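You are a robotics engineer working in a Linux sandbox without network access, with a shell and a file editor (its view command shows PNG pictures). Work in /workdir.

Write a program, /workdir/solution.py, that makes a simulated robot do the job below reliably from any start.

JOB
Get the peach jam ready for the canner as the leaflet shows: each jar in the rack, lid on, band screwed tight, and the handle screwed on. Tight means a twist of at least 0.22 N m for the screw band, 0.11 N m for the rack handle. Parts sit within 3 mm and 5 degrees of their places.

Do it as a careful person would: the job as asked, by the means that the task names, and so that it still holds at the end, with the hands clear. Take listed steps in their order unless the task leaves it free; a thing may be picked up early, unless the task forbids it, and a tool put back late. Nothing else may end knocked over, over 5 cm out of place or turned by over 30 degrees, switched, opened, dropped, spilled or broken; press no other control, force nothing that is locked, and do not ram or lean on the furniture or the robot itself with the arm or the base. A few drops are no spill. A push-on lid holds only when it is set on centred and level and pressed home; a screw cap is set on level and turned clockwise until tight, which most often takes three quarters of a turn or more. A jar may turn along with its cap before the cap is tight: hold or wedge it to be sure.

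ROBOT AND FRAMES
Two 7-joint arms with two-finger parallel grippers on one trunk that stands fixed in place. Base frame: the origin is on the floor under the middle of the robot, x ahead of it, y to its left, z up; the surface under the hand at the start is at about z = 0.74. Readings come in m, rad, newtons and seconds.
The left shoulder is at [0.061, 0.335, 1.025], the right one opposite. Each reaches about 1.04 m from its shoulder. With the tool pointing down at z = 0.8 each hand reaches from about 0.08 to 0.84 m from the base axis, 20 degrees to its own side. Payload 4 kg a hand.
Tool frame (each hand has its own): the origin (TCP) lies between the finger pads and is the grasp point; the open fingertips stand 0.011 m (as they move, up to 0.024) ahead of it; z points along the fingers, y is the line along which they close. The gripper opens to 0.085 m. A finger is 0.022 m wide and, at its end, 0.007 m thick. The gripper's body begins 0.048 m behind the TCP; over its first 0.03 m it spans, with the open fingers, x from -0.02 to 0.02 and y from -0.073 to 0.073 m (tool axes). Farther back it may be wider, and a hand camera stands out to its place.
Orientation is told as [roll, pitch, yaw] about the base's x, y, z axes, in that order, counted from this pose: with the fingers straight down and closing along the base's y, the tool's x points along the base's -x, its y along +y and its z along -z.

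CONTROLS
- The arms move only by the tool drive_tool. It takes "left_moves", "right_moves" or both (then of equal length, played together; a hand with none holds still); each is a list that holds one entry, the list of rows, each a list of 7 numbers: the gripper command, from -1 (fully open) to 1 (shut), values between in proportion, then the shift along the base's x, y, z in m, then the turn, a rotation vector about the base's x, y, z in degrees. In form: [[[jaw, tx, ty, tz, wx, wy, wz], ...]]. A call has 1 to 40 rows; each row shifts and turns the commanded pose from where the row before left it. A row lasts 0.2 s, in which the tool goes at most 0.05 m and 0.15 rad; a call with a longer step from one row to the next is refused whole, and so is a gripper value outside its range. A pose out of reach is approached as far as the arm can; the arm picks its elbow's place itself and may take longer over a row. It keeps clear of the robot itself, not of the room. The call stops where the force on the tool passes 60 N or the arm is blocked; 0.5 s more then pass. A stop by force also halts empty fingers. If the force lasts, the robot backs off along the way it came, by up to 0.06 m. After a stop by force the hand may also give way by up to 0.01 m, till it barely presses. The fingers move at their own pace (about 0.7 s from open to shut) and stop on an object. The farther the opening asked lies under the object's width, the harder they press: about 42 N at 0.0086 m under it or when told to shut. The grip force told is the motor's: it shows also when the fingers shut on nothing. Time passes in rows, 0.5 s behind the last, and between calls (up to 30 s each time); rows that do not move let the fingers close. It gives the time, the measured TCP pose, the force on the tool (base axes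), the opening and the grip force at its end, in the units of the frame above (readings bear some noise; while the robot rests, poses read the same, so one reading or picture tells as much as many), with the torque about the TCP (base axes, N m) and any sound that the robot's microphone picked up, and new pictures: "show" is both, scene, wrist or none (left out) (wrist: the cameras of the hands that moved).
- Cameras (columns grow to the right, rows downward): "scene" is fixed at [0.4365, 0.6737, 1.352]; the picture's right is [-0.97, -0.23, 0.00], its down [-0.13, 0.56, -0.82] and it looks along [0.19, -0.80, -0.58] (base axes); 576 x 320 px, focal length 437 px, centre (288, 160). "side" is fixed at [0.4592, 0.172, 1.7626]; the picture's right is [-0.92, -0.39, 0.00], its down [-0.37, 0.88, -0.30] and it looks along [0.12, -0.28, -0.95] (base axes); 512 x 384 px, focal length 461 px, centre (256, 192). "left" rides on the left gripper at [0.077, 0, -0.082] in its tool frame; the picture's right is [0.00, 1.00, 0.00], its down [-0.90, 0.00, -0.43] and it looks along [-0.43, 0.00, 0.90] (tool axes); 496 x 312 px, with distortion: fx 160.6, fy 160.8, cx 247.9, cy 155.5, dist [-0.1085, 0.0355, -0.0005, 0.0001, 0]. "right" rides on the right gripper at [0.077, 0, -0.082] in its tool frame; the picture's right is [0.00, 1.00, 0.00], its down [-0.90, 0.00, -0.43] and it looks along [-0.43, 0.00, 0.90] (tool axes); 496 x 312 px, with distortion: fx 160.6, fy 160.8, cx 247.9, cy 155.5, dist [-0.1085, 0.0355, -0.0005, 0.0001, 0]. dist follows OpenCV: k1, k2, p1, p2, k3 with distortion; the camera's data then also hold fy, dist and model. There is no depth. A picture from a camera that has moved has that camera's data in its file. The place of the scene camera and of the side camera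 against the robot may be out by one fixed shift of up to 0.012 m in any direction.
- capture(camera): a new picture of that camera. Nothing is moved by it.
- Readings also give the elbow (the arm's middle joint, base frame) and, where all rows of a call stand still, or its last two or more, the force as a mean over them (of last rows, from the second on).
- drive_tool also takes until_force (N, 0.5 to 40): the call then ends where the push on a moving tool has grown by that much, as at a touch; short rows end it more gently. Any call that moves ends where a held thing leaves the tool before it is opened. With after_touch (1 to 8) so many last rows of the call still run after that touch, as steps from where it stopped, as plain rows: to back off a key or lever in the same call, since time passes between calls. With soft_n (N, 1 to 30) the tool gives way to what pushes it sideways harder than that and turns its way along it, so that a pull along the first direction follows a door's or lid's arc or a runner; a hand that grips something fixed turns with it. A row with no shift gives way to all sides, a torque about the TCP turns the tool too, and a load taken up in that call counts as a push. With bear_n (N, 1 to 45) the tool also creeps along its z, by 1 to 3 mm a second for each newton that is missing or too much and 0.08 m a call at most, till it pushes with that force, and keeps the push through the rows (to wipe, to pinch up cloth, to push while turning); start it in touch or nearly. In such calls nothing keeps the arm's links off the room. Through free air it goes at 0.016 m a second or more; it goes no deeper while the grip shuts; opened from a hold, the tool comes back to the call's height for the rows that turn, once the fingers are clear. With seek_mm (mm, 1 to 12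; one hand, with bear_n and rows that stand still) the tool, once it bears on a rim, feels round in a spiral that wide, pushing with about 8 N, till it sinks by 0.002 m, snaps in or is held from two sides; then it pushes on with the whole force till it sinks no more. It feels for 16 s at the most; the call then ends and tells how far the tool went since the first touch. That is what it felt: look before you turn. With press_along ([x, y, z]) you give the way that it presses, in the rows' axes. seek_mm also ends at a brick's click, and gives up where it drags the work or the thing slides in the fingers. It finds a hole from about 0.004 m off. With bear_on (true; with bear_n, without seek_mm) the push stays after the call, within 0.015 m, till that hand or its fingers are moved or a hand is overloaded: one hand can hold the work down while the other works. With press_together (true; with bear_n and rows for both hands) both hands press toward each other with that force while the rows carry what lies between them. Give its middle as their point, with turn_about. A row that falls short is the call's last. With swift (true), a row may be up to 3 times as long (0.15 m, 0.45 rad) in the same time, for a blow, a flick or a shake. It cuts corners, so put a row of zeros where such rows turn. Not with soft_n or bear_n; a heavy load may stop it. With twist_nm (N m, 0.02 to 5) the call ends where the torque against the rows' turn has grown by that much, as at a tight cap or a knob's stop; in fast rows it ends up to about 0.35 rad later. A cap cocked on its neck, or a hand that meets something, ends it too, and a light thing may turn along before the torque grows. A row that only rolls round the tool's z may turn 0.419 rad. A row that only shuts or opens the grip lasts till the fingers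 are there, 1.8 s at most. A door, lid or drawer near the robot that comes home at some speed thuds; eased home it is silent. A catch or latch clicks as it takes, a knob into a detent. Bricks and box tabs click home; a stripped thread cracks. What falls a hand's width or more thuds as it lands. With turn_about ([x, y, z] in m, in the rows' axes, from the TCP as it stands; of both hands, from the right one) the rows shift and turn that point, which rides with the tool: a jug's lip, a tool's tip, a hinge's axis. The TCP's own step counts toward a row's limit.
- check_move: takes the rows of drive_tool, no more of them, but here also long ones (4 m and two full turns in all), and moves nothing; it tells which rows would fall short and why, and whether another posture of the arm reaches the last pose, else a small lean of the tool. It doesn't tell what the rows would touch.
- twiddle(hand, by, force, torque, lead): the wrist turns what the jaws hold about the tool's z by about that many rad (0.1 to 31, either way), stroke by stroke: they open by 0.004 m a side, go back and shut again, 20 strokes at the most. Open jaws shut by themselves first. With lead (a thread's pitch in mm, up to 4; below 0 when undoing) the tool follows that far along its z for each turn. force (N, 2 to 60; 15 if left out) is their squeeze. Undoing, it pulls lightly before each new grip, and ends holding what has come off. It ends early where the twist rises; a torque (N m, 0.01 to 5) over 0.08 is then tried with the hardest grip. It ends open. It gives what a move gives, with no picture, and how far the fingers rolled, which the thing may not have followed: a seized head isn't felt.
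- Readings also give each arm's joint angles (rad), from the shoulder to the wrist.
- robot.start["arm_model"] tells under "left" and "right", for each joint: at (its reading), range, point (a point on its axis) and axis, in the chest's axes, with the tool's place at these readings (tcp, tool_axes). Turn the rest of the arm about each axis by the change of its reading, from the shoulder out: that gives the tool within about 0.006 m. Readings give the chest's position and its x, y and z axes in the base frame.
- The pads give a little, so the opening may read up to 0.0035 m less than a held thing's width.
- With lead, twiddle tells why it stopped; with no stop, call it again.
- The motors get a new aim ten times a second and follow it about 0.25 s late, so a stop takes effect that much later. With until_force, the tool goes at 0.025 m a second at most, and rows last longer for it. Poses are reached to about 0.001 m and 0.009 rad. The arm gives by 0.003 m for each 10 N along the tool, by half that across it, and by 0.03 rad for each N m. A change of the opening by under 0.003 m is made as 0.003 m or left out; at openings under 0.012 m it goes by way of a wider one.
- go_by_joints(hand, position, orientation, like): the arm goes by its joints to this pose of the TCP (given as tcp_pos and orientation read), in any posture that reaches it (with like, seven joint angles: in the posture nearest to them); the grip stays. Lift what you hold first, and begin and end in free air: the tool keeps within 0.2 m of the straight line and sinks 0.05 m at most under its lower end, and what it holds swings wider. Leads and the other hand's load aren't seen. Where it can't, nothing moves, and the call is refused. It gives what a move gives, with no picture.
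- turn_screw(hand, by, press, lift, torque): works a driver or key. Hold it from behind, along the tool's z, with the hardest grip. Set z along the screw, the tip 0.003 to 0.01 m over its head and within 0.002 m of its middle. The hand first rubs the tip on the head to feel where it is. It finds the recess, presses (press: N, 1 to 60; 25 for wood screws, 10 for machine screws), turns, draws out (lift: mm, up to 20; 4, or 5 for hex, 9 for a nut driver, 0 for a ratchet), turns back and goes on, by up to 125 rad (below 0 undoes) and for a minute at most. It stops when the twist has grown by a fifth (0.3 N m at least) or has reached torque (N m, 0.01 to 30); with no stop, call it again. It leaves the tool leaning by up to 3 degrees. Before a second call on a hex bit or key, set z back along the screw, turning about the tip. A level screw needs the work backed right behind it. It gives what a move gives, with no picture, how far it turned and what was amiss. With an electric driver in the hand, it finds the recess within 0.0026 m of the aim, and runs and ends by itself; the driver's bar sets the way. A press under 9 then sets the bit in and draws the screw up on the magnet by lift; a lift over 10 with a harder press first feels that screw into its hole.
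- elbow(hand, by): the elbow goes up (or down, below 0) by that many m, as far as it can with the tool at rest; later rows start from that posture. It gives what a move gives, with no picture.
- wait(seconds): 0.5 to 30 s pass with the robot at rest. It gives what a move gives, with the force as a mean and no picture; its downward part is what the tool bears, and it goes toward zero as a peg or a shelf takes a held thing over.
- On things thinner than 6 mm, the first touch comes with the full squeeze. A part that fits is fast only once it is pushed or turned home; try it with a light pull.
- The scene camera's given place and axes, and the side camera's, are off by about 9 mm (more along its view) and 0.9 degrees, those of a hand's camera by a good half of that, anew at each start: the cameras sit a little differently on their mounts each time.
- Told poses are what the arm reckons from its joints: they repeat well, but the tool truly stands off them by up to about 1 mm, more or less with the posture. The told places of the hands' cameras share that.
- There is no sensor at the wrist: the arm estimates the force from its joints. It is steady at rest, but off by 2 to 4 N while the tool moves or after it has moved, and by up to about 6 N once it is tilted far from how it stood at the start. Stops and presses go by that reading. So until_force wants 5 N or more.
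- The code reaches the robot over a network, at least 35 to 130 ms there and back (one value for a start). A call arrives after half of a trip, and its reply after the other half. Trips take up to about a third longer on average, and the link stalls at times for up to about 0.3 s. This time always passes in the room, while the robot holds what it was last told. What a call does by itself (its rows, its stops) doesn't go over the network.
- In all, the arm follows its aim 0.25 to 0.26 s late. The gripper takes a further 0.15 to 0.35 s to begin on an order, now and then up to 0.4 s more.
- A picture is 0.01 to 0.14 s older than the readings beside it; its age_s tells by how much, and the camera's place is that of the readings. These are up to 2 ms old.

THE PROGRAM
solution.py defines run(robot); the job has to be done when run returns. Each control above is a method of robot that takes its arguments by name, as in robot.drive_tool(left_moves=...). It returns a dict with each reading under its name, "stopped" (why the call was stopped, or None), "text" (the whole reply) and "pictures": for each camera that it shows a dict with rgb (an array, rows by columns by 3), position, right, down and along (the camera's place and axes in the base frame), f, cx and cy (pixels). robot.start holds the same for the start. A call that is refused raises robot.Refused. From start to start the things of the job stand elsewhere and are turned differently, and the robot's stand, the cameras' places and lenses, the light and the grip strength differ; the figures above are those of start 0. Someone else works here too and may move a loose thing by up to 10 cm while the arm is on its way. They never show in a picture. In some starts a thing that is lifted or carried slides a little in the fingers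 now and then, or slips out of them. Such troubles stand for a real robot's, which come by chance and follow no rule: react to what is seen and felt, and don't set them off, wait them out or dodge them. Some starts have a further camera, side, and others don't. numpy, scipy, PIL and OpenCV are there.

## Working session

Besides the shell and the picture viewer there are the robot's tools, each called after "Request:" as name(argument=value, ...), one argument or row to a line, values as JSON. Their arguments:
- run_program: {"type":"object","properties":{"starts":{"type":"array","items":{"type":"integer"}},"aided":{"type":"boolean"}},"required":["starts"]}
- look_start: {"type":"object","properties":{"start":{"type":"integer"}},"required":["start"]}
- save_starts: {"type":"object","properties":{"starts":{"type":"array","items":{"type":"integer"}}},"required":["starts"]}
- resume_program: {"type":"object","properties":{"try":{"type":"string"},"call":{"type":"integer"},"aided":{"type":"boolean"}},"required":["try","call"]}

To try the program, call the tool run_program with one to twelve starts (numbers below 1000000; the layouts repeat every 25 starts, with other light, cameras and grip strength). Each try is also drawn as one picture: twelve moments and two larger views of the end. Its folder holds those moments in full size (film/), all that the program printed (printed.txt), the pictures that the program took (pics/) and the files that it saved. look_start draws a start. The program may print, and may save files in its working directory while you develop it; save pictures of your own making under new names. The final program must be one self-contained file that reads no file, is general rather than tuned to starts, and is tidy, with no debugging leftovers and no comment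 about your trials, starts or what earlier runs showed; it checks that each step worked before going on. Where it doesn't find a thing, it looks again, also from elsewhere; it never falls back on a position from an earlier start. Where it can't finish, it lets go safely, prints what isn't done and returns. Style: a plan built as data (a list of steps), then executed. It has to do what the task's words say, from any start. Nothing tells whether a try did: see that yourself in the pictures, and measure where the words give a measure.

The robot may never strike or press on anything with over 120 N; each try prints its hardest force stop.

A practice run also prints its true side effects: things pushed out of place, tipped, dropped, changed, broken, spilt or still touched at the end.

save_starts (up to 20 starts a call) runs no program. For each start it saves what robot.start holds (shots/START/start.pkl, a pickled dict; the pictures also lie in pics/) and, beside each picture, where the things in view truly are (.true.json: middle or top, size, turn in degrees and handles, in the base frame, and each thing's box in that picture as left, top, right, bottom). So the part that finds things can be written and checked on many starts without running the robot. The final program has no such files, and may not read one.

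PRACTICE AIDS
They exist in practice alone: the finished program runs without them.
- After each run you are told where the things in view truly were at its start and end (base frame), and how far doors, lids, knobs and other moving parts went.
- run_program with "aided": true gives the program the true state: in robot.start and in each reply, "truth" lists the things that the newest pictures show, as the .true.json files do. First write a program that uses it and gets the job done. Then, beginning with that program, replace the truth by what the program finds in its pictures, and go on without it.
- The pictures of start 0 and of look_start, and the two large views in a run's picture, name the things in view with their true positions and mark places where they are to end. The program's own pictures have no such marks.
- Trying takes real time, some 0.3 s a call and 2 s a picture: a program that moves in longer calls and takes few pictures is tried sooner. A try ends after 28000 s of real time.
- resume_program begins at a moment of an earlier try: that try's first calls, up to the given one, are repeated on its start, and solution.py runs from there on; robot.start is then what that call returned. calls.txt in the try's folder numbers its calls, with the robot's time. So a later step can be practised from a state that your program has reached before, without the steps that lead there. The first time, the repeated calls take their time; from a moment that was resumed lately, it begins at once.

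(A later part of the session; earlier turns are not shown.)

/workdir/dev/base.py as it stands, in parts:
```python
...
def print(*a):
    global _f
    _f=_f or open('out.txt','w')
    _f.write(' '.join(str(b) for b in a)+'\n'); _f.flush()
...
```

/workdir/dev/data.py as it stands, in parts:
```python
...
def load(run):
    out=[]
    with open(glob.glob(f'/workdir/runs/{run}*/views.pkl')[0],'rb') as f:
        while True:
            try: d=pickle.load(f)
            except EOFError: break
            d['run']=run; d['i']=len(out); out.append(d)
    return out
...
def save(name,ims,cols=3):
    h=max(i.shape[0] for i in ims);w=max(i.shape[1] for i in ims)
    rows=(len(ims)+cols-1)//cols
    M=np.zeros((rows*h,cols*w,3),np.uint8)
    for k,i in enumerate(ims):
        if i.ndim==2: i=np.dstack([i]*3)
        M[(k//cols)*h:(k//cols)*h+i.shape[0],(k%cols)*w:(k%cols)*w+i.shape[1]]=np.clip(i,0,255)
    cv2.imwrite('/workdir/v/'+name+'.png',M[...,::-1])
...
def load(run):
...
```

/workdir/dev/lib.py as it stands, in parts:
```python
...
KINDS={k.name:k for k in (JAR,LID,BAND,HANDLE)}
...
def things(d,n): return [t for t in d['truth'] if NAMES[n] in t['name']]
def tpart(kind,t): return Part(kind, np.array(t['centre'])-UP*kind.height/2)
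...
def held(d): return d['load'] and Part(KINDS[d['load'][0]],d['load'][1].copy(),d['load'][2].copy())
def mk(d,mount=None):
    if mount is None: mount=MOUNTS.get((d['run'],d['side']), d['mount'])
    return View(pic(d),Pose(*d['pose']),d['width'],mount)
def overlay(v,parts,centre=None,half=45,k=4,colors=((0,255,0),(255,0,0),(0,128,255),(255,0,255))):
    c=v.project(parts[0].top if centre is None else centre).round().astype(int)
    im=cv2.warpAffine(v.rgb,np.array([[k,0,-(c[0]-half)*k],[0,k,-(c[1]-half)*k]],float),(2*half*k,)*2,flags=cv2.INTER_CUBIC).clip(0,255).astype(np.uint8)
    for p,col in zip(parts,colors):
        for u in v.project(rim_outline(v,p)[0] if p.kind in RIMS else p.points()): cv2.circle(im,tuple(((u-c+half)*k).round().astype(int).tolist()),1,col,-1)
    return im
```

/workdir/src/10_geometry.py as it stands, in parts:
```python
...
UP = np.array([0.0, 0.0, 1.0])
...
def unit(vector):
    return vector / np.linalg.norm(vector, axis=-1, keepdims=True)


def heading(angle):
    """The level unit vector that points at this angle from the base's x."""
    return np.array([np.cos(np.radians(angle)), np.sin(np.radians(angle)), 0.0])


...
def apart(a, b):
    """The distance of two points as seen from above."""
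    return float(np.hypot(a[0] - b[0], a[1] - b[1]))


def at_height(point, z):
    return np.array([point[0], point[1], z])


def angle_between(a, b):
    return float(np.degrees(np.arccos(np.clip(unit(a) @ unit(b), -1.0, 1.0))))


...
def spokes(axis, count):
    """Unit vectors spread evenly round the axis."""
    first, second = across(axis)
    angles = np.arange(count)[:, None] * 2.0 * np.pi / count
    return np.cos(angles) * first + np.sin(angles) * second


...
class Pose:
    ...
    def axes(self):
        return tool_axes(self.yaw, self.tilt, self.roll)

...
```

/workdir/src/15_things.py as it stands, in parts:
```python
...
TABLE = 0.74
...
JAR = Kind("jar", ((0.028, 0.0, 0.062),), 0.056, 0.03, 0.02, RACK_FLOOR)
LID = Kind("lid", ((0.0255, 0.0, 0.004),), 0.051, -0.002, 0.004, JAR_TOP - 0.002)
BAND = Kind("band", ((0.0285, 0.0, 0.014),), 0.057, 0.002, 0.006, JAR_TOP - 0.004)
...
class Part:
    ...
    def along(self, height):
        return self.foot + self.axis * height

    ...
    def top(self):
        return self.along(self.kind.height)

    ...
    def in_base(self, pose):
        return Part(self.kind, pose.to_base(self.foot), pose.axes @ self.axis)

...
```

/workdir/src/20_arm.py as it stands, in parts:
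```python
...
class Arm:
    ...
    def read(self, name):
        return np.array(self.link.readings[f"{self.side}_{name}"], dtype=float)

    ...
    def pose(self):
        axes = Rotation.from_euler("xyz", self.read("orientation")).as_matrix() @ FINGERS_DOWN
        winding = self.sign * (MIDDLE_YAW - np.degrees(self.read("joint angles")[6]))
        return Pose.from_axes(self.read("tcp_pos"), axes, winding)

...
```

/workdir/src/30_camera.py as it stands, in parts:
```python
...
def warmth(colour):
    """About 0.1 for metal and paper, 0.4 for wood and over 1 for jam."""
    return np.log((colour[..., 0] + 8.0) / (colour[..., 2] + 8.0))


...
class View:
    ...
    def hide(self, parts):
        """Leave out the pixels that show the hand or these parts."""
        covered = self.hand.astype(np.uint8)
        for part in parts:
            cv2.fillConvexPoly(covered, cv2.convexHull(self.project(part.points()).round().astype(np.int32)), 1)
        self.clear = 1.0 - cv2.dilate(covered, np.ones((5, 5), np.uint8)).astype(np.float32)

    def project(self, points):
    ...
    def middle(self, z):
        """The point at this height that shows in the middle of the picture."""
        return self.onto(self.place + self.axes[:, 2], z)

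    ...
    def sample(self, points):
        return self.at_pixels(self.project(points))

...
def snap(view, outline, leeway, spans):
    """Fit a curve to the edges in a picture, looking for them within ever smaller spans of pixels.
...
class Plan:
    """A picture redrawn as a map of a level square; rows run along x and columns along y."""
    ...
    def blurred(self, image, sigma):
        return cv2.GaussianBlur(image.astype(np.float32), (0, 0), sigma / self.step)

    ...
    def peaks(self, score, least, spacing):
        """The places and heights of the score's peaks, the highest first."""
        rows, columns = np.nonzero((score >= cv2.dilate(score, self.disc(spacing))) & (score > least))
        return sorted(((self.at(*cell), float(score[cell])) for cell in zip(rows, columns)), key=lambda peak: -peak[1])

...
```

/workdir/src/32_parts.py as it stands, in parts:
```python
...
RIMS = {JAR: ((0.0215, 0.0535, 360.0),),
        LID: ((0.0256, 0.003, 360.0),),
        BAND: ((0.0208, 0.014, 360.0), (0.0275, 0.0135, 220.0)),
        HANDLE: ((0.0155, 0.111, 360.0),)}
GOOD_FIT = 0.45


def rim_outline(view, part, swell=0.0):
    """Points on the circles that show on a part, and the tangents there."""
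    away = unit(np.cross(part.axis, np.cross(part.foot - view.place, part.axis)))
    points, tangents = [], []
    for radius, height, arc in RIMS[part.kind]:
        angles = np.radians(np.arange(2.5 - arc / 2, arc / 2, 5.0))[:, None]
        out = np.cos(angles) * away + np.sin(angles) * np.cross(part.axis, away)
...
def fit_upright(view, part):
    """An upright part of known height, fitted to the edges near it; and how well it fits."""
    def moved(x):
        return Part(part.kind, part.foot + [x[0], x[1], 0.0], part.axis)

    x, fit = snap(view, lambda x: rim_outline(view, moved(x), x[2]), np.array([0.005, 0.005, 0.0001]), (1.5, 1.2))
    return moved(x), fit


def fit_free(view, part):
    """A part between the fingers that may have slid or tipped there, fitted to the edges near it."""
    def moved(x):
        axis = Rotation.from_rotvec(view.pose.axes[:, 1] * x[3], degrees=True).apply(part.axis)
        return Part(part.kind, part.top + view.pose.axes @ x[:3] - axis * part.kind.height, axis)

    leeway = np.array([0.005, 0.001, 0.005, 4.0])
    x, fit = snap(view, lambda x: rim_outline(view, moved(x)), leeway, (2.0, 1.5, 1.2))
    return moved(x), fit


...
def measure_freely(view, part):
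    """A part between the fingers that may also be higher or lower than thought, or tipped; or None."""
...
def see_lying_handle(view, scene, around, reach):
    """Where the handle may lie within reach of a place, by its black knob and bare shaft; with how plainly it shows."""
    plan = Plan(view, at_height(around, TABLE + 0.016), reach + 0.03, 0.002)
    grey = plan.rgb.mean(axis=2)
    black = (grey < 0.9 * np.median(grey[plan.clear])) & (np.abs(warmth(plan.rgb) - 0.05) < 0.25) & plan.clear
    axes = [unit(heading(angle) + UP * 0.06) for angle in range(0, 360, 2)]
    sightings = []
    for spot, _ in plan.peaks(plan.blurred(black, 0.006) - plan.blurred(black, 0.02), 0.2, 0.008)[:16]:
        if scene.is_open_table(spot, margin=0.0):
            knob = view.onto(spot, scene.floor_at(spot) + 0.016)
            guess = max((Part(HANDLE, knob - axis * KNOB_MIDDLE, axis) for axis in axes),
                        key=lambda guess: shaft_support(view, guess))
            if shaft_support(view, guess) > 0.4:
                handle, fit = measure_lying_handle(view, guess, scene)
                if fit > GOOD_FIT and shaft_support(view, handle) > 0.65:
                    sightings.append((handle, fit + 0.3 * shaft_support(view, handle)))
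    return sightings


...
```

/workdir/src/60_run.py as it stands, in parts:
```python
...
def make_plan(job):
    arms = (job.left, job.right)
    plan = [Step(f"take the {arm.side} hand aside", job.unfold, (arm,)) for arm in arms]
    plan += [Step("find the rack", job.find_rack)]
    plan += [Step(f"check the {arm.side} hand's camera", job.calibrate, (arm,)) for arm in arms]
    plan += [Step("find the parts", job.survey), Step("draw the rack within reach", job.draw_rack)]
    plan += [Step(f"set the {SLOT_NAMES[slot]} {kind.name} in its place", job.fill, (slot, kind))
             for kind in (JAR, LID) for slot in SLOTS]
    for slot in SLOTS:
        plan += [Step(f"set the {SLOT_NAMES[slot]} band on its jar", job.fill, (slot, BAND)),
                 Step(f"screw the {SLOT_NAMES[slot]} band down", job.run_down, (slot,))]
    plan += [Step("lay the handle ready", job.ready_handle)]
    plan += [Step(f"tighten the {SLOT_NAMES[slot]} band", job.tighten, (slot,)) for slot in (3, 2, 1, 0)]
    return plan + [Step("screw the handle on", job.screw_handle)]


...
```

```bash
cd /workdir/dev && cat > t15.py <<'E'
from t14 import *
import sys
def spots(v,around,reach,var):
    plan = Plan(v, at_height(around, TABLE + 0.016), reach + 0.03, 0.002)
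    grey = plan.rgb.mean(axis=2); med=np.median(grey[plan.clear]); w=warmth(plan.rgb)
    if var==0: black = (grey < 0.9 * med) & (np.abs(w - 0.05) < 0.25) & plan.clear
    if var==1: black = np.clip(1.0-grey/med,0,0.5)*2 * (np.abs(w - 0.08) < 0.28) * plan.clear
    if var==2: black = np.clip(1.1-grey/med,0,0.6)/0.6 * np.clip((0.42-np.abs(w))/0.15,0,1) * plan.clear
    return plan.peaks(plan.blurred(black, 0.006) - plan.blurred(black, 0.02), 0.03, 0.008)
R={k:[] for k in range(3)}
for r in ['024_start0','024_start13','024_start2','024_start22','024_start3']:
    for d in load(r):
        tg=d['tag']
        if not('survey' in tg or 'see_handle' in tg) or d['state']['board'] is None and 0: continue
        T=things(d,'handle')
        if not T or T[0]['tilt']<30: continue
        v=mk(d,d['mount']); c=np.array(T[0]['centre'])
        if angle_between(v.place-c,UP)>50: continue
        close='see_handle' in tg; o=[]
        for var in R:
            P=spots(v,c if close else v.middle(TABLE),0.08 if close else 0.32,var)
            k=[(i,round(s,2)) for i,(p,s) in enumerate(P) if 0.035<apart(p,c)<0.06]
            o.append(k[0] if k else None)
        print(r[4:],d['i'],'close' if close else 'far',o)
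E
python3 t15.py | awk 'NR%2==0 || /close/' | head -60
```

```text
start0 12 far [(1, 0.37), (0, 0.32), (0, 0.33)]
start0 42 far [(1, 0.35), (2, 0.31), (1, 0.32)]
start0 53 far [(1, 0.35), (1, 0.34), (0, 0.34)]
start0 74 far [(0, 0.36), (1, 0.32), (1, 0.32)]
start0 103 close [(0, 0.34), (0, 0.46), (0, 0.41)]
start0 105 close [(0, 0.36), (0, 0.43), (0, 0.41)]
start0 107 close [(0, 0.48), (0, 0.47), (0, 0.46)]
start13 11 far [None, None, None]
start13 85 close [(1, 0.45), (1, 0.55), (1, 0.5)]
start13 87 close [(0, 0.48), (0, 0.47), (0, 0.46)]
start13 89 close [(0, 0.49), (0, 0.47), (0, 0.47)]
start2 12 far [(3, 0.49), (0, 0.46), (0, 0.46)]
start2 34 far [(4, 0.49), (1, 0.48), (1, 0.46)]
start2 98 close [(0, 0.46), (0, 0.55), (0, 0.52)]
start2 102 far [None, None, None]
start2 104 close [(0, 0.51), (0, 0.58), (0, 0.55)]
start2 109 far [(1, 0.55), (0, 0.49), (0, 0.5)]
start2 110 close [(0, 0.48), (0, 0.55), (0, 0.52)]
start2 114 far [None, None, None]
start2 116 close [(0, 0.49), (0, 0.57), (0, 0.54)]
start2 121 far [(2, 0.46), (1, 0.45), (1, 0.44)]
start2 122 close [(0, 0.53), (0, 0.57), (0, 0.55)]
start22 11 far [(18, 0.11), (21, 0.06), (19, 0.08)]
start22 13 far [(38, 0.06), (34, 0.06), (37, 0.06)]
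start22 52 far [None, None, None]
start22 54 far [(18, 0.08), (12, 0.09), (18, 0.05)]
start22 96 close [(1, 0.31), (0, 0.42), (0, 0.38)]
start22 99 far [(2, 0.27), (4, 0.32), (9, 0.25)]
start22 101 far [(9, 0.37), (1, 0.42), (1, 0.41)]
start22 102 close [(0, 0.3), (0, 0.39), (0, 0.34)]
start22 104 far [None, None, None]
start22 106 far [(17, 0.06), None, (23, 0.05)]
start22 108 close [(0, 0.25), (0, 0.34), (0, 0.32)]
start22 110 close [(0, 0.15), (0, 0.23), (0, 0.22)]
start22 111 close [(0, 0.2), (0, 0.28), (0, 0.28)]
start22 112 close [(0, 0.25), (0, 0.35), (0, 0.31)]
start22 114 close [(0, 0.14), (0, 0.33), (0, 0.26)]
start22 119 far [(9, 0.2), (6, 0.3), (6, 0.27)]
start22 122 far [None, None, None]
start22 124 far [(6, 0.3), (1, 0.45), (1, 0.39)]
start22 127 far [(7, 0.34), (1, 0.4), (1, 0.39)]
start22 129 close [(1, 0.11), (0, 0.21), (0, 0.21)]
start3 11 far [(1, 0.56), (0, 0.54), (0, 0.54)]
start3 16 far [(0, 0.56), (0, 0.56), (0, 0.56)]
start3 73 far [(0, 0.58), (0, 0.53), (0, 0.54)]
start3 75 far [(0, 0.54), (0, 0.53), (0, 0.53)]
start3 88 far [(0, 0.57), (0, 0.53), (0, 0.54)]
start3 109 far [(0, 0.56), (0, 0.53), (0, 0.53)]
start3 111 far [(0, 0.55), (0, 0.54), (0, 0.54)]
start3 115 far [(0, 0.58), (0, 0.53), (0, 0.53)]
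start3 118 far [(6, 0.53), (3, 0.51), (3, 0.51)]
start3 124 far [(0, 0.59), (0, 0.54), (0, 0.55)]
start3 126 far [(0, 0.54), (0, 0.55), (0, 0.53)]
start3 130 far [(0, 0.6), (0, 0.54), (0, 0.54)]
start3 133 far [(4, 0.56), (3, 0.51), (3, 0.52)]
start3 139 far [(0, 0.57), (0, 0.52), (0, 0.53)]
start3 141 far [(0, 0.53), (0, 0.52), (0, 0.52)]
start3 145 far [(0, 0.57), (0, 0.52), (0, 0.52)]
start3 148 far [(5, 0.53), (3, 0.49), (3, 0.49)]
start3 154 far [(0, 0.57), (0, 0.53), (0, 0.54)]
```

```bash
cd /workdir/dev && grep -n "measure_freely lower.* jar" ../runs/024_start2/out.txt | cut -c1-140; cat > t16.py <<'E'
from lib import *
ims=[]
for r,ids in (('024_start2',None),('024_start1',[22,29]),('024_start13',[18]),('024_start0',[18,23])):
    D=load(r)
    ds=[d for d in D if d['load'] and d['load'][0]=='jar' and d['tag'].startswith('lower')][:4 if ids is None else 2 if r!='024_start13' else 1]
    for d in ds:
        v=mk(d,d['mount']); p=held(d).in_base(v.pose); t=min(things(d,'jar'),key=lambda t:apart(t['centre'],p.foot)); tp=tpart(JAR,t)
        im=overlay(v,[tp],half=50,k=4)
        c=v.project(tp.top).round().astype(int)
        for rad,h,col in ((0.025,0.062,(255,0,0)),(0.022,0.062,(0,0,255))):
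            for u in v.project(tp.along(h)+rad*spokes(UP,18)): cv2.circle(im,tuple(((u-c+50)*4).round().astype(int).tolist()),1,col,-1)
        cv2.putText(im,f"{r[4:]} #{d['i']}",(4,14),0,0.5,(0,255,0),1); ims.append(im)
save('a',ims,3)
E
python3 t16.py
```

```text
13:     measure_freely lower #20 jar 0.71 shift [-0.1 0.1 0.0] err [-0.6 -0.5 -0.3] lean 0/0
20:     measure_freely lower #25 jar 0.80 shift [2.0 -2.5 5.8] err [2.4 -4.2 5.6] lean 4/1
23:     measure_freely lower #27 jar 0.67 shift [-0.1 -0.3 0.0] err [1.8 -4.1 6.0] lean 0/3
26:     measure_freely lower #29 jar 0.68 shift [2.2 -6.4 5.6] err [3.5 -8.9 11.8] lean 4/2
34:     measure_freely lower #38 jar 0.69 shift [0.1 0.1 0.0] err [-0.2 0.3 0.2] lean 0/0
41:     measure_freely lower #43 jar 0.65 shift [-0.2 0.1 0.0] err [-0.5 -0.4 -0.2] lean 0/0
48:     measure_freely lower #48 jar 0.67 shift [0.1 0.0 0.0] err [-0.3 -0.2 -0.1] lean 0/0
```

View /workdir/v/a.png

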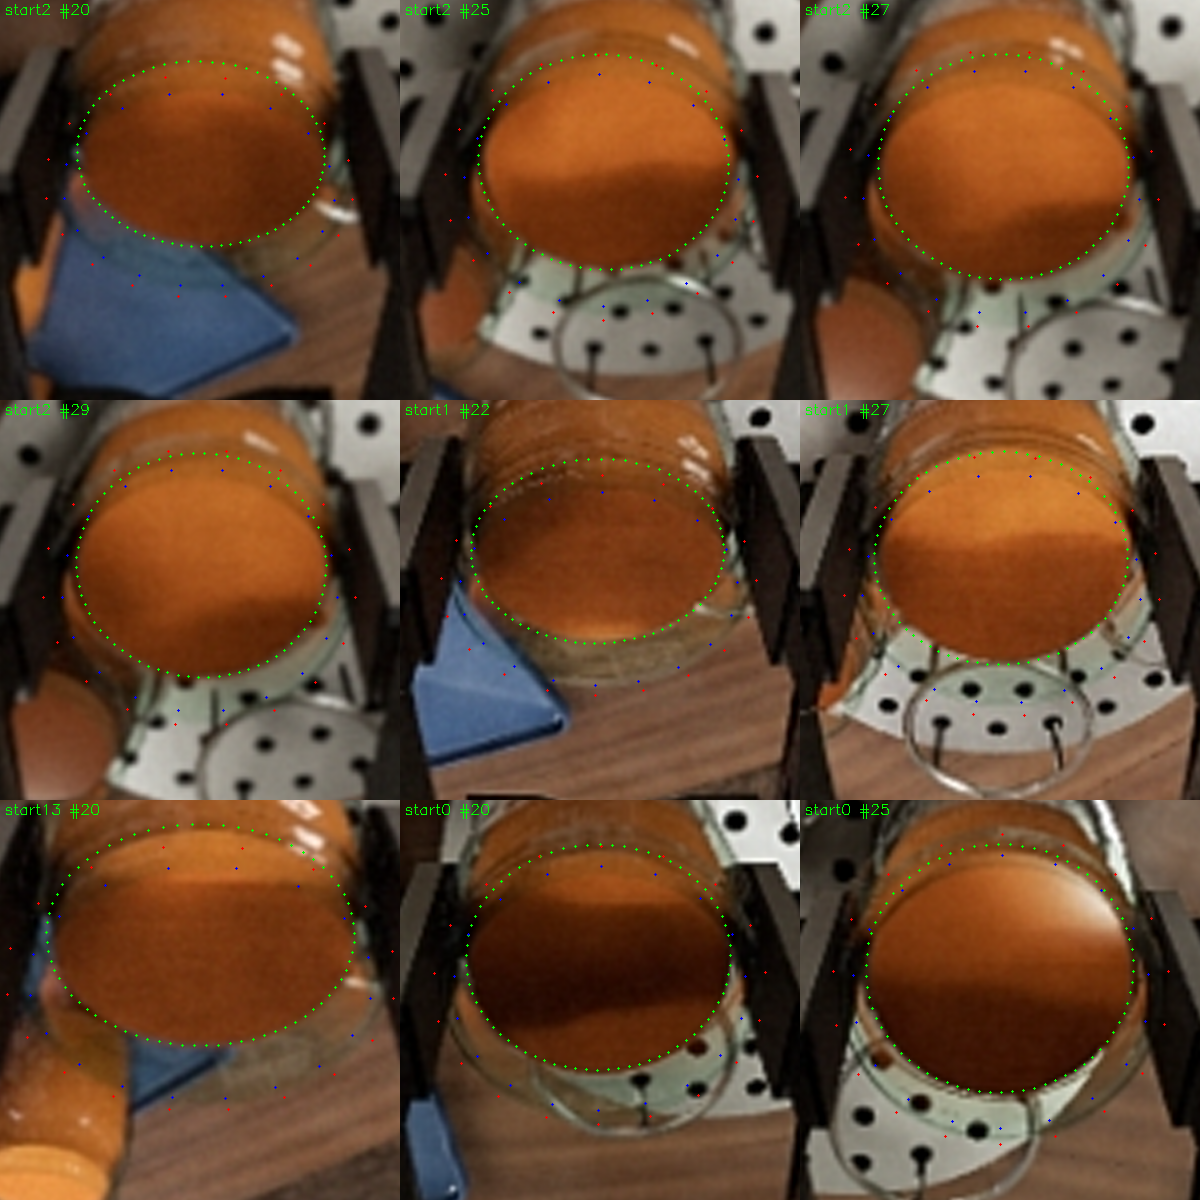

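```bash
cd /workdir/dev && cat > t16.py <<'E'
from lib import *
ims=[]
for r,ids in (('024_start2',[17,18,20,25]),('024_start1',[20,22,27]),('024_start13',[20]),('024_start0',[25])):
    D=load(r)
    for i in ids:
        d=D[i]
        v=mk(d,d['mount']); t=min(things(d,'jar'),key=lambda t:apart(t['centre'],v.pose.point)); tp=tpart(JAR,t)
        im=overlay(v,[tp],centre=tp.along(0.035),half=50,k=4)
        c=v.project(tp.along(0.035)).round().astype(int)
        for rad,h,col in ((0.028,0.0,(0,0,255)),(0.025,0.004,(0,255,255))):
            for u in v.project(tp.along(h)+rad*spokes(UP,24)): cv2.circle(im,tuple(((u-c+50)*4).round().astype(int).tolist()),1,col,-1)
        cv2.putText(im,f"{r[4:]} #{d['i']} {d['tag'][:8]}",(4,14),0,0.5,(0,255,0),1); ims.append(im)
save('a',ims,3)
E
python3 t16.py
```

```text
(no output)
```

View /workdir/v/a.png

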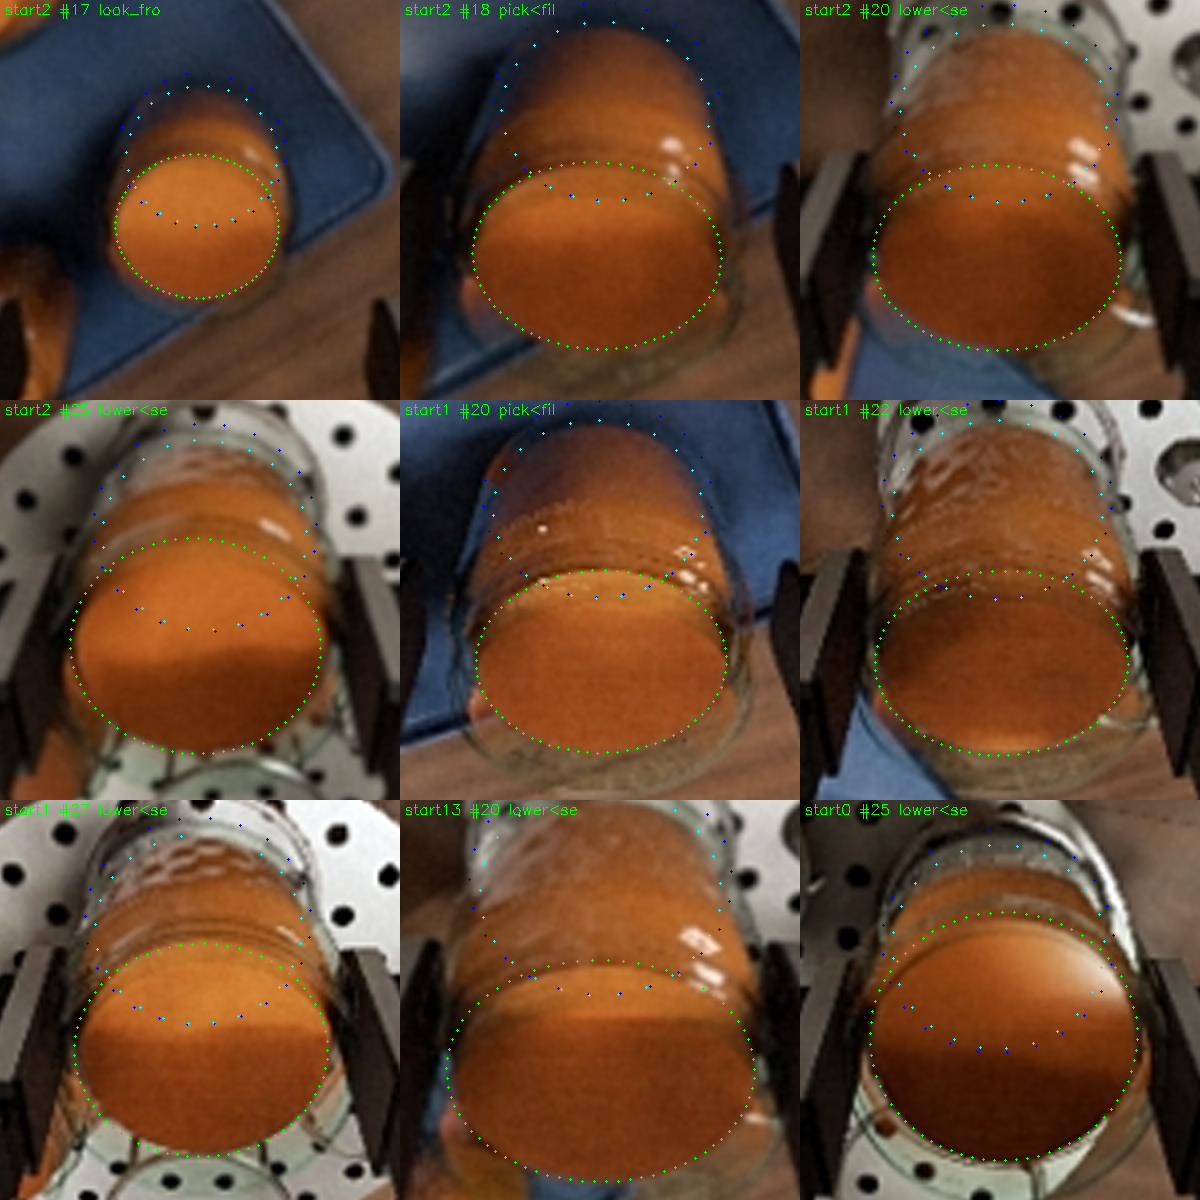

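```bash
cd /workdir/dev && cat > t17.py <<'E'
from lib import *
import lib
V=[]
for r in ['024_start0','024_start1','024_start13','024_start2','024_start22','024_start3']:
    for d in load(r):
        if ' jar in its place' in d['step'] and d['tag'].split('<')[0] in ('pick','lower','set_down'):
            v=mk(d,d['mount']); t=min(things(d,'jar'),key=lambda t:apart(t['centre'],v.pose.point))
            if t['tilt']<1.5: V.append((d,v,tpart(JAR,t)))
print(len(V))
base=RIMS[JAR]
if __name__=='__main__':
  out=[]
  for d,v,tp in V:
    RIMS[JAR]=((0.0215,0.0535,250.),)
    p,f=fit_upright(v,tp)
    def ol(x):
        RIMS[JAR]=((-(0.0235+x[0]),0.005+x[1],140.),); return rim_outline(v,p)
    x,f2=snap(v,ol,np.array([0.003,0.00001]),(3,2,1.5)); out.append((x[0]*1e3,f,f2,*((p.foot-tp.foot)@v.pose.axes*1e3)[:2]))
  out=np.array(out); print(np.percentile(out,[2,10,50,90,98],axis=0))
E
python3 t17.py
```

```text
75
[[-0.3744  0.568   0.2489 -1.5602 -0.5949]
 [ 0.218   0.6775  0.3954 -1.0535 -0.3285]
 [ 0.9008  0.7899  0.7018 -0.2622  0.1423]
 [ 1.3902  0.8693  0.9295  0.5291  0.7255]
 [ 2.1003  0.9318  0.9526  0.9088  0.872 ]]
```

```bash
cd /workdir/dev && cat > t18.py <<'E'
from t17 import *
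import lib
rng=np.random.default_rng(0)
_peaks=rim_peaks
def variant(name):
    RIMS[JAR]={'old':base,'arc':((0.0215,0.0535,250.),),'both':((0.0215,0.0535,250.),(-0.0244,0.005,140.)),'both360':((0.0215,0.0535,360.),(-0.0244,0.005,140.))}[name]
def peaks(view,kind,*a):
    k=RIMS[JAR]; RIMS[JAR]=base
    try: return _peaks(view,kind,*a)
    finally: RIMS[JAR]=k
lib.rim_peaks=peaks
for name in ('old','arc','both','both360'):
    variant(name)
    for pert in ('none','down5','tilt6','x3'):
        E=[]
        for d,v,tp in V[::2]:
            if d['tag'].startswith('set_down'): continue
            p=Part(JAR,tp.foot.copy())
            if pert=='down5': p.foot=p.foot+UP*0.005
            if pert=='x3': p.foot=p.foot+heading(v.pose.yaw)*0.003*rng.choice([-1,1])
            if pert=='tilt6':
                a=Rotation.from_rotvec(v.pose.axes[:,1]*6*rng.choice([-1,1]),degrees=True).apply(UP); p=Part(JAR,tp.along(0.04)-a*0.04,a)
            s=measure_freely(v,p)
            E.append((9,9,9) if s is None else (apart(s.foot,tp.foot)*1e3,abs(s.foot[2]-tp.foot[2])*1e3,s.lean))
        E=np.array(E); print(name,pert,'xy',np.percentile(E[:,0],[50,90,100]).round(1),'z',np.percentile(E[:,1],[50,90,100]).round(1),'lean',np.percentile(E[:,2],[50,90,100]).round(1))
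E
python3 t18.py
```

```text
75
old none xy [0.6 1.3 2.1] z [0.  0.  0.4] lean [0.  0.  1.1]
old down5 xy [1.  2.8 4.9] z [0.4 2.3 4.2] lean [0.5 1.4 1.9]
old tilt6 xy [1.2 3.1 4.1] z [0.3 1.6 3.4] lean [0.6 4.4 6. ]
old x3 xy [1.3 2.3 5. ] z [0.3 2.1 4.2] lean [0.5 1.3 1.8]
arc none xy [0.7 1.5 9.4] z [0.  0.  6.6] lean [0.  0.  2.7]
arc down5 xy [ 1.3  4.1 11. ] z [0.5 4.2 8.7] lean [1.  2.5 5.4]
arc tilt6 xy [2.9 4.6 9.4] z [0.2 2.  6.5] lean [6. 6. 6.]
arc x3 xy [0.6 1.4 1.7] z [0.  0.9 1.6] lean [0.  0.6 1.1]
both none xy [0.7 1.3 1.7] z [0.  0.  0.9] lean [0. 0. 3.]
both down5 xy [0.6 1.4 4.1] z [0.3 0.9 1.2] lean [0.5 2.5 5.4]
both tilt6 xy [0.7 1.4 3.9] z [0.3 1.1 1.5] lean [0.5 4.4 6. ]
both x3 xy [0.6 1.4 1.6] z [0.  0.7 1.5] lean [0.  0.4 3. ]
both360 none xy [0.6 1.2 1.5] z [0.  0.  0.7] lean [0.  0.  0.7]
both360 down5 xy [0.7 1.3 1.5] z [0.2 0.8 1.4] lean [0.3 0.8 1.3]
both360 tilt6 xy [0.7 1.3 2.6] z [0.2 0.8 1.4] lean [0.3 1.  6. ]
both360 x3 xy [0.7 1.3 1.7] z [0.1 0.7 1.4] lean [0.2 0.7 1.7]
```

```bash
cd /workdir/dev && cat > t19.py <<'E'
from lib import *
V=[]
for r in ['024_start0','024_start1','024_start13','024_start2','024_start22','024_start3']:
    for d in load(r):
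        tg=d['tag']
        if (' lid in its place' in d['step'] and tg.startswith('look_from<pick')) or (' band on its' in d['step'] and tg.startswith('look_from<see_seat')):
            v=mk(d,d['mount']); T=things(d,'lid')
            c=v.pose.point if 'pick' in tg else v.pose.point-0.065*heading(v.pose.yaw)
            t=min(T,key=lambda t:apart(t['centre'],c)); tp=tpart(LID,t)
            if apart(tp.foot,c)>0.02: continue
            if d['load']: v.hide([held(d).in_base(v.pose)])
            V.append((d,v,tp))
if __name__=='__main__':
    F=sorted(((fit_upright(v,tp)[1],i) for i,(d,v,tp) in enumerate(V)))
    print(np.round([f for f,i in F],2))
    ims=[]
    for f,i in F[:12]:
        d,v,tp=V[i]; im=overlay(v,[tp],half=36,k=4); cv2.putText(im,f"{d['run'][4:]} #{d['i']} {f:.2f}",(4,14),0,0.5,(0,255,0),1); ims.append(im)
    save('a',ims,4)
E
python3 t19.py
```

```text
[0.38 0.43 0.43 0.43 0.44 0.45 0.46 0.46 0.49 0.5  0.5  0.51 0.51 0.51 0.52 0.52 0.54 0.54 0.56 0.56 0.56 0.57 0.57 0.59 0.6  0.6  0.6  0.6  0.61 0.61 0.64 0.66 0.67 0.7  0.72 0.74 0.75 0.75 0.75
 0.75 0.76 0.77 0.77 0.79 0.79 0.87 0.87 0.88]
```

View /workdir/v/a.png

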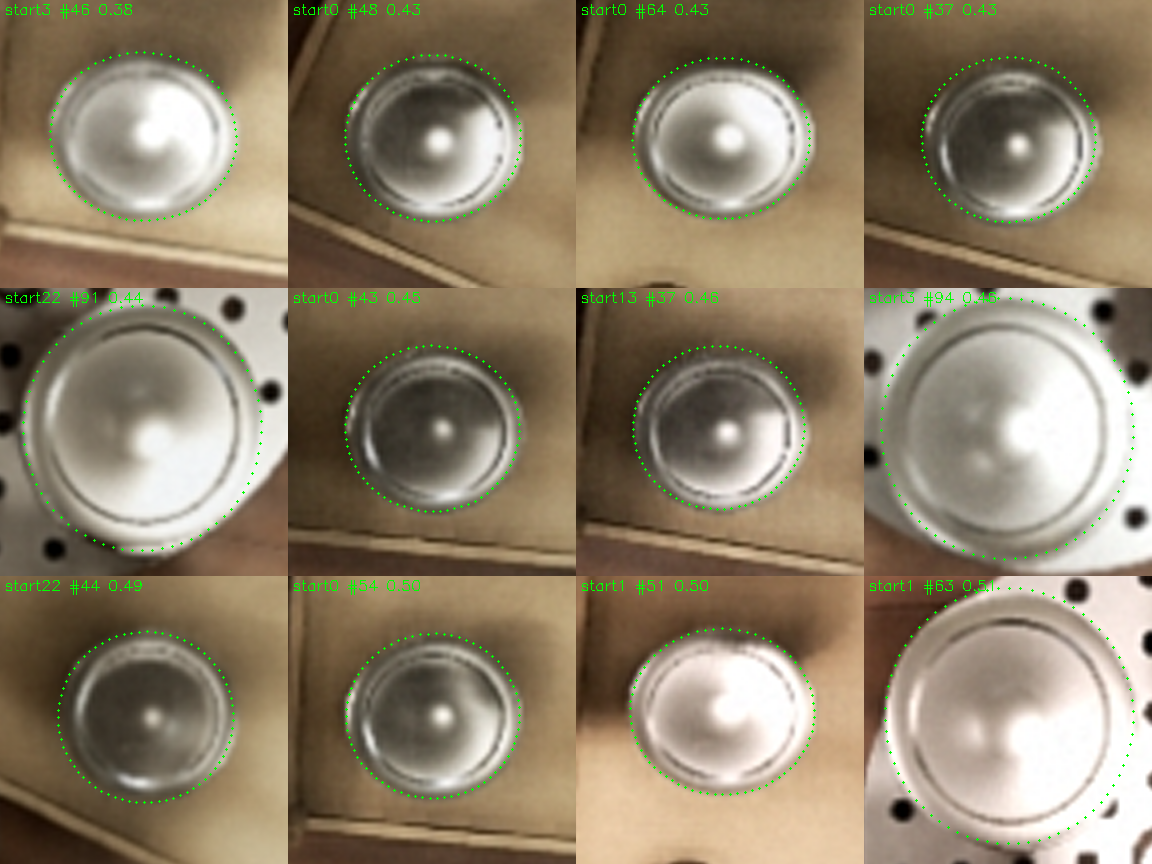

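```bash
cd /workdir && python3 - <<'E'
import re
def sub(f,a,b,n=1):
    s=open(f).read(); assert s.count(a)>=1,(f,a); assert n==0 or s.count(a)==n,(f,a,s.count(a)); open(f,'w').write(s.replace(a,b))
f='src/32_parts.py'
sub(f,'''GOOD_FIT = 0.45


def rim_outline(view, part, swell=0.0):
    """Points on the circles that show on a part, and the tangents there."""
    away = unit(np.cross(part.axis, np.cross(part.foot - view.place, part.axis)))
    points, tangents = [], []
    for radius, height, arc in RIMS[part.kind]:
''','''JAM_BOTTOM = (-0.0244, 0.005, 140.0)    # on the near side, and only from close by
GOOD_FIT = 0.45


def rim_outline(view, part, swell=0.0):
    """Points on the circles that show on a part, and the tangents there."""
    sight = part.foot - view.place
    away = unit(np.cross(part.axis, np.cross(sight, part.axis)))
    bottom_shows = part.kind is JAR and np.linalg.norm(sight) < 0.18 and sight @ away > 0.04
    points, tangents = [], []
    for radius, height, arc in RIMS[part.kind] + (JAM_BOTTOM,) * bool(bottom_shows):
''')
E
grep -n "def snap" -A22 src/30_camera.py | head -30
```

```text
114:def snap(view, outline, leeway, spans):
115-    """Fit a curve to the edges in a picture, looking for them within ever smaller spans of pixels.
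116-
117-    outline(x) gives the curve's points and tangents; leeway tells how far from zero each x is
118-    expected. Tells the best x, and the share of the curve in view that then lies on an edge.
119-    """
120-    def misses(x):
121-        return ((view.project(outline(x)[0]) - edges) * normals).sum(axis=1)
122-
123-    def costs(x):
124-        miss = misses(x)
125-        return np.concatenate([np.sqrt(weights * np.log1p((miss / 0.5) ** 2)) * np.sign(miss), x / leeway])
126-
127-    x = np.zeros(len(leeway))
128-    for span in spans:
129-        edges, normals, plain = view.edges_near(*outline(x), span)
130-        weights = np.nan_to_num(plain)
131-        x = least_squares(costs, x, x_scale=leeway, ftol=1e-4).x
132-    in_view = max(np.isfinite(plain).sum(), 0.4 * len(plain))
133-    return x, float((weights * (np.abs(misses(x)) < 0.6)).sum() / in_view)
134-
135-
136-class Plan:
```

```bash
cd /workdir && cat > dev/ed.py <<'E'
def sub(f,a,b,n=1):
    f='/workdir/'+f; s=open(f).read(); assert s.count(a)>=1,('missing',f,a); assert n==0 or s.count(a)==n,(f,a,s.count(a)); open(f,'w').write(s.replace(a,b))
def swap(f,name,new):
    """replace a whole def (top level or method) by new text"""
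    import re
    f='/workdir/'+f; L=open(f).read().split('\n')
    idx=[i for i,l in enumerate(L) if re.match(r'\s*def '+name+r'\(',l)]; assert len(idx)==1,(name,idx)
    i=idx[0]; ind=len(L[i])-len(L[i].lstrip()); j=i+1
    while j<len(L) and (not L[j].strip() or len(L[j])-len(L[j].lstrip())>ind): j+=1
    while not L[j-1].strip(): j-=1
    while L[i-1].strip().startswith('@'): i-=1
    L[i:j]=new.strip('\n').split('\n'); open(f,'w').write('\n'.join(L))
E
cd dev && python3 - <<'E'
from ed import *
f='src/32_parts.py'
swap(f,'rim_outline','''
def rims_shown(view, part):
    sight = part.foot - view.place
    from_close_by = np.linalg.norm(sight) < 0.18 and np.hypot(*sight[:2]) > 0.04
    return RIMS[part.kind] + ((JAM_BOTTOM,) if part.kind is JAR and from_close_by else ())


def rim_outline(view, part, rims, swell=0.0):
    """Points on these circles of a part, and the tangents there."""
    away = unit(np.cross(part.axis, np.cross(part.foot - view.place, part.axis)))
    points, tangents = [], []
    for radius, height, arc in rims:
        angles = np.radians(np.arange(2.5 - arc / 2, arc / 2, 5.0))[:, None]
        out = np.cos(angles) * away + np.sin(angles) * np.cross(part.axis, away)
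        points.append(part.along(height) + (radius + swell) * out)
        tangents.append(np.cross(part.axis, out))
    return np.vstack(points), np.vstack(tangents)
''')
sub(f,'''    x, fit = snap(view, lambda x: rim_outline(view, moved(x), x[2]), np.array([0.005, 0.005, 0.0001]), (1.5, 1.2))''',
'''    rims, leeway = rims_shown(view, part), np.array([0.005, 0.005, 0.0001])
    x, fit = snap(view, lambda x: rim_outline(view, moved(x), rims, x[2]), leeway, (1.5, 1.2))''')
sub(f,'''    leeway = np.array([0.005, 0.001, 0.005, 4.0])
    x, fit = snap(view, lambda x: rim_outline(view, moved(x)), leeway, (2.0, 1.5, 1.2))''',
'''    rims, leeway = rims_shown(view, part), np.array([0.005, 0.001, 0.005, 4.0])
    x, fit = snap(view, lambda x: rim_outline(view, moved(x), rims), leeway, (2.0, 1.5, 1.2))''')
sub(f,"JAM_BOTTOM = (-0.0244, 0.005, 140.0)    # on the near side, and only from close by","JAM_BOTTOM = (-0.0244, 0.005, 140.0)    # a radius below 0 stands for the near side")
sub(f,'''    black = (grey < 0.9 * np.median(grey[plan.clear])) & (np.abs(warmth(plan.rgb) - 0.05) < 0.25) & plan.clear
''','''    dark = np.clip(2.0 - 2.0 * grey / (np.median(grey[plan.clear]) + 1.0), 0.0, 1.0)
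    black = dark * (np.abs(warmth(plan.rgb) - 0.08) < 0.28) * plan.clear
''')
sub(f,"plan.blurred(black, 0.02), 0.2, 0.008)","plan.blurred(black, 0.02), 0.13, 0.008)")
sub('dev/lib.py',"rim_outline(v,p)[0]","rim_outline(v,p,rims_shown(v,p))[0]")
E
cat > t20.py <<'E'
from lib import *
def tone(v,part,h,radii):
    c,cl=v.sample(np.array([part.along(h)+r*spokes(UP,32) for r in radii])); return float(np.median(warmth(c[cl]))) if cl.mean()>0.2 else np.nan
R={}
for r in ['024_start0','024_start1','024_start13','024_start2','024_start22','024_start3']:
    for d in load(r):
        if d['tag'].split('<')[0] not in ('set_down','pick') and not any(w in d['tag'] for w in ('see_seat','see_band','look_from<pick','look_over')): continue
        v=mk(d,d['mount'])
        if d['load']: v.hide([held(d).in_base(v.pose)])
        P=[tpart(KINDS[n],t) for n in ('jar','lid','band') for t in things(d,n) if t['tilt']<3]
        for p in P:
            if any(apart(p.foot,q.foot)<0.02 and (q.top[2]>p.top[2]+0.0005 or q.kind is BAND and p.kind is LID) for q in P if q is not p): continue
            if angle_between(v.place-p.top,UP)>45 or np.linalg.norm(v.place-p.top)>0.26: continue
            on='onjar' if p.top[2]>0.808 and p.kind is not JAR else ''
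            R.setdefault((p.kind.name,on),[]).append((tone(v,p,RIMS[p.kind][0][1],(0.004,0.01,0.015)),tone(v,p,p.kind.height,(0.023,0.0245))))
for k,a in R.items():
    a=np.array(a); print(k,len(a),'face',np.nanpercentile(a[:,0],[0,2,50,98,100]).round(2),'ring',np.nanpercentile(a[:,1],[0,2,50,98,100]).round(2))
E
python3 t20.py
```

```text
('jar', '') 241 face [0.41 0.92 1.37 1.82 1.84] ring [-0.4  -0.33  0.56  1.27  1.35]
('lid', '') 146 face [-0.01  0.01  0.15  0.28  0.3 ] ring [-0.01  0.05  0.18  0.3   0.32]
('band', '') 226 face [0.38 0.41 0.5  0.79 0.87] ring [0.02 0.33 0.82 1.14 1.2 ]
('lid', 'onjar') 225 face [0.02 0.03 0.15 0.27 0.29] ring [0.04 0.05 0.15 0.28 0.3 ]
('band', 'onjar') 209 face [0.02 0.05 0.18 0.37 0.41] ring [0.01 0.11 0.88 1.14 1.2 ]
```

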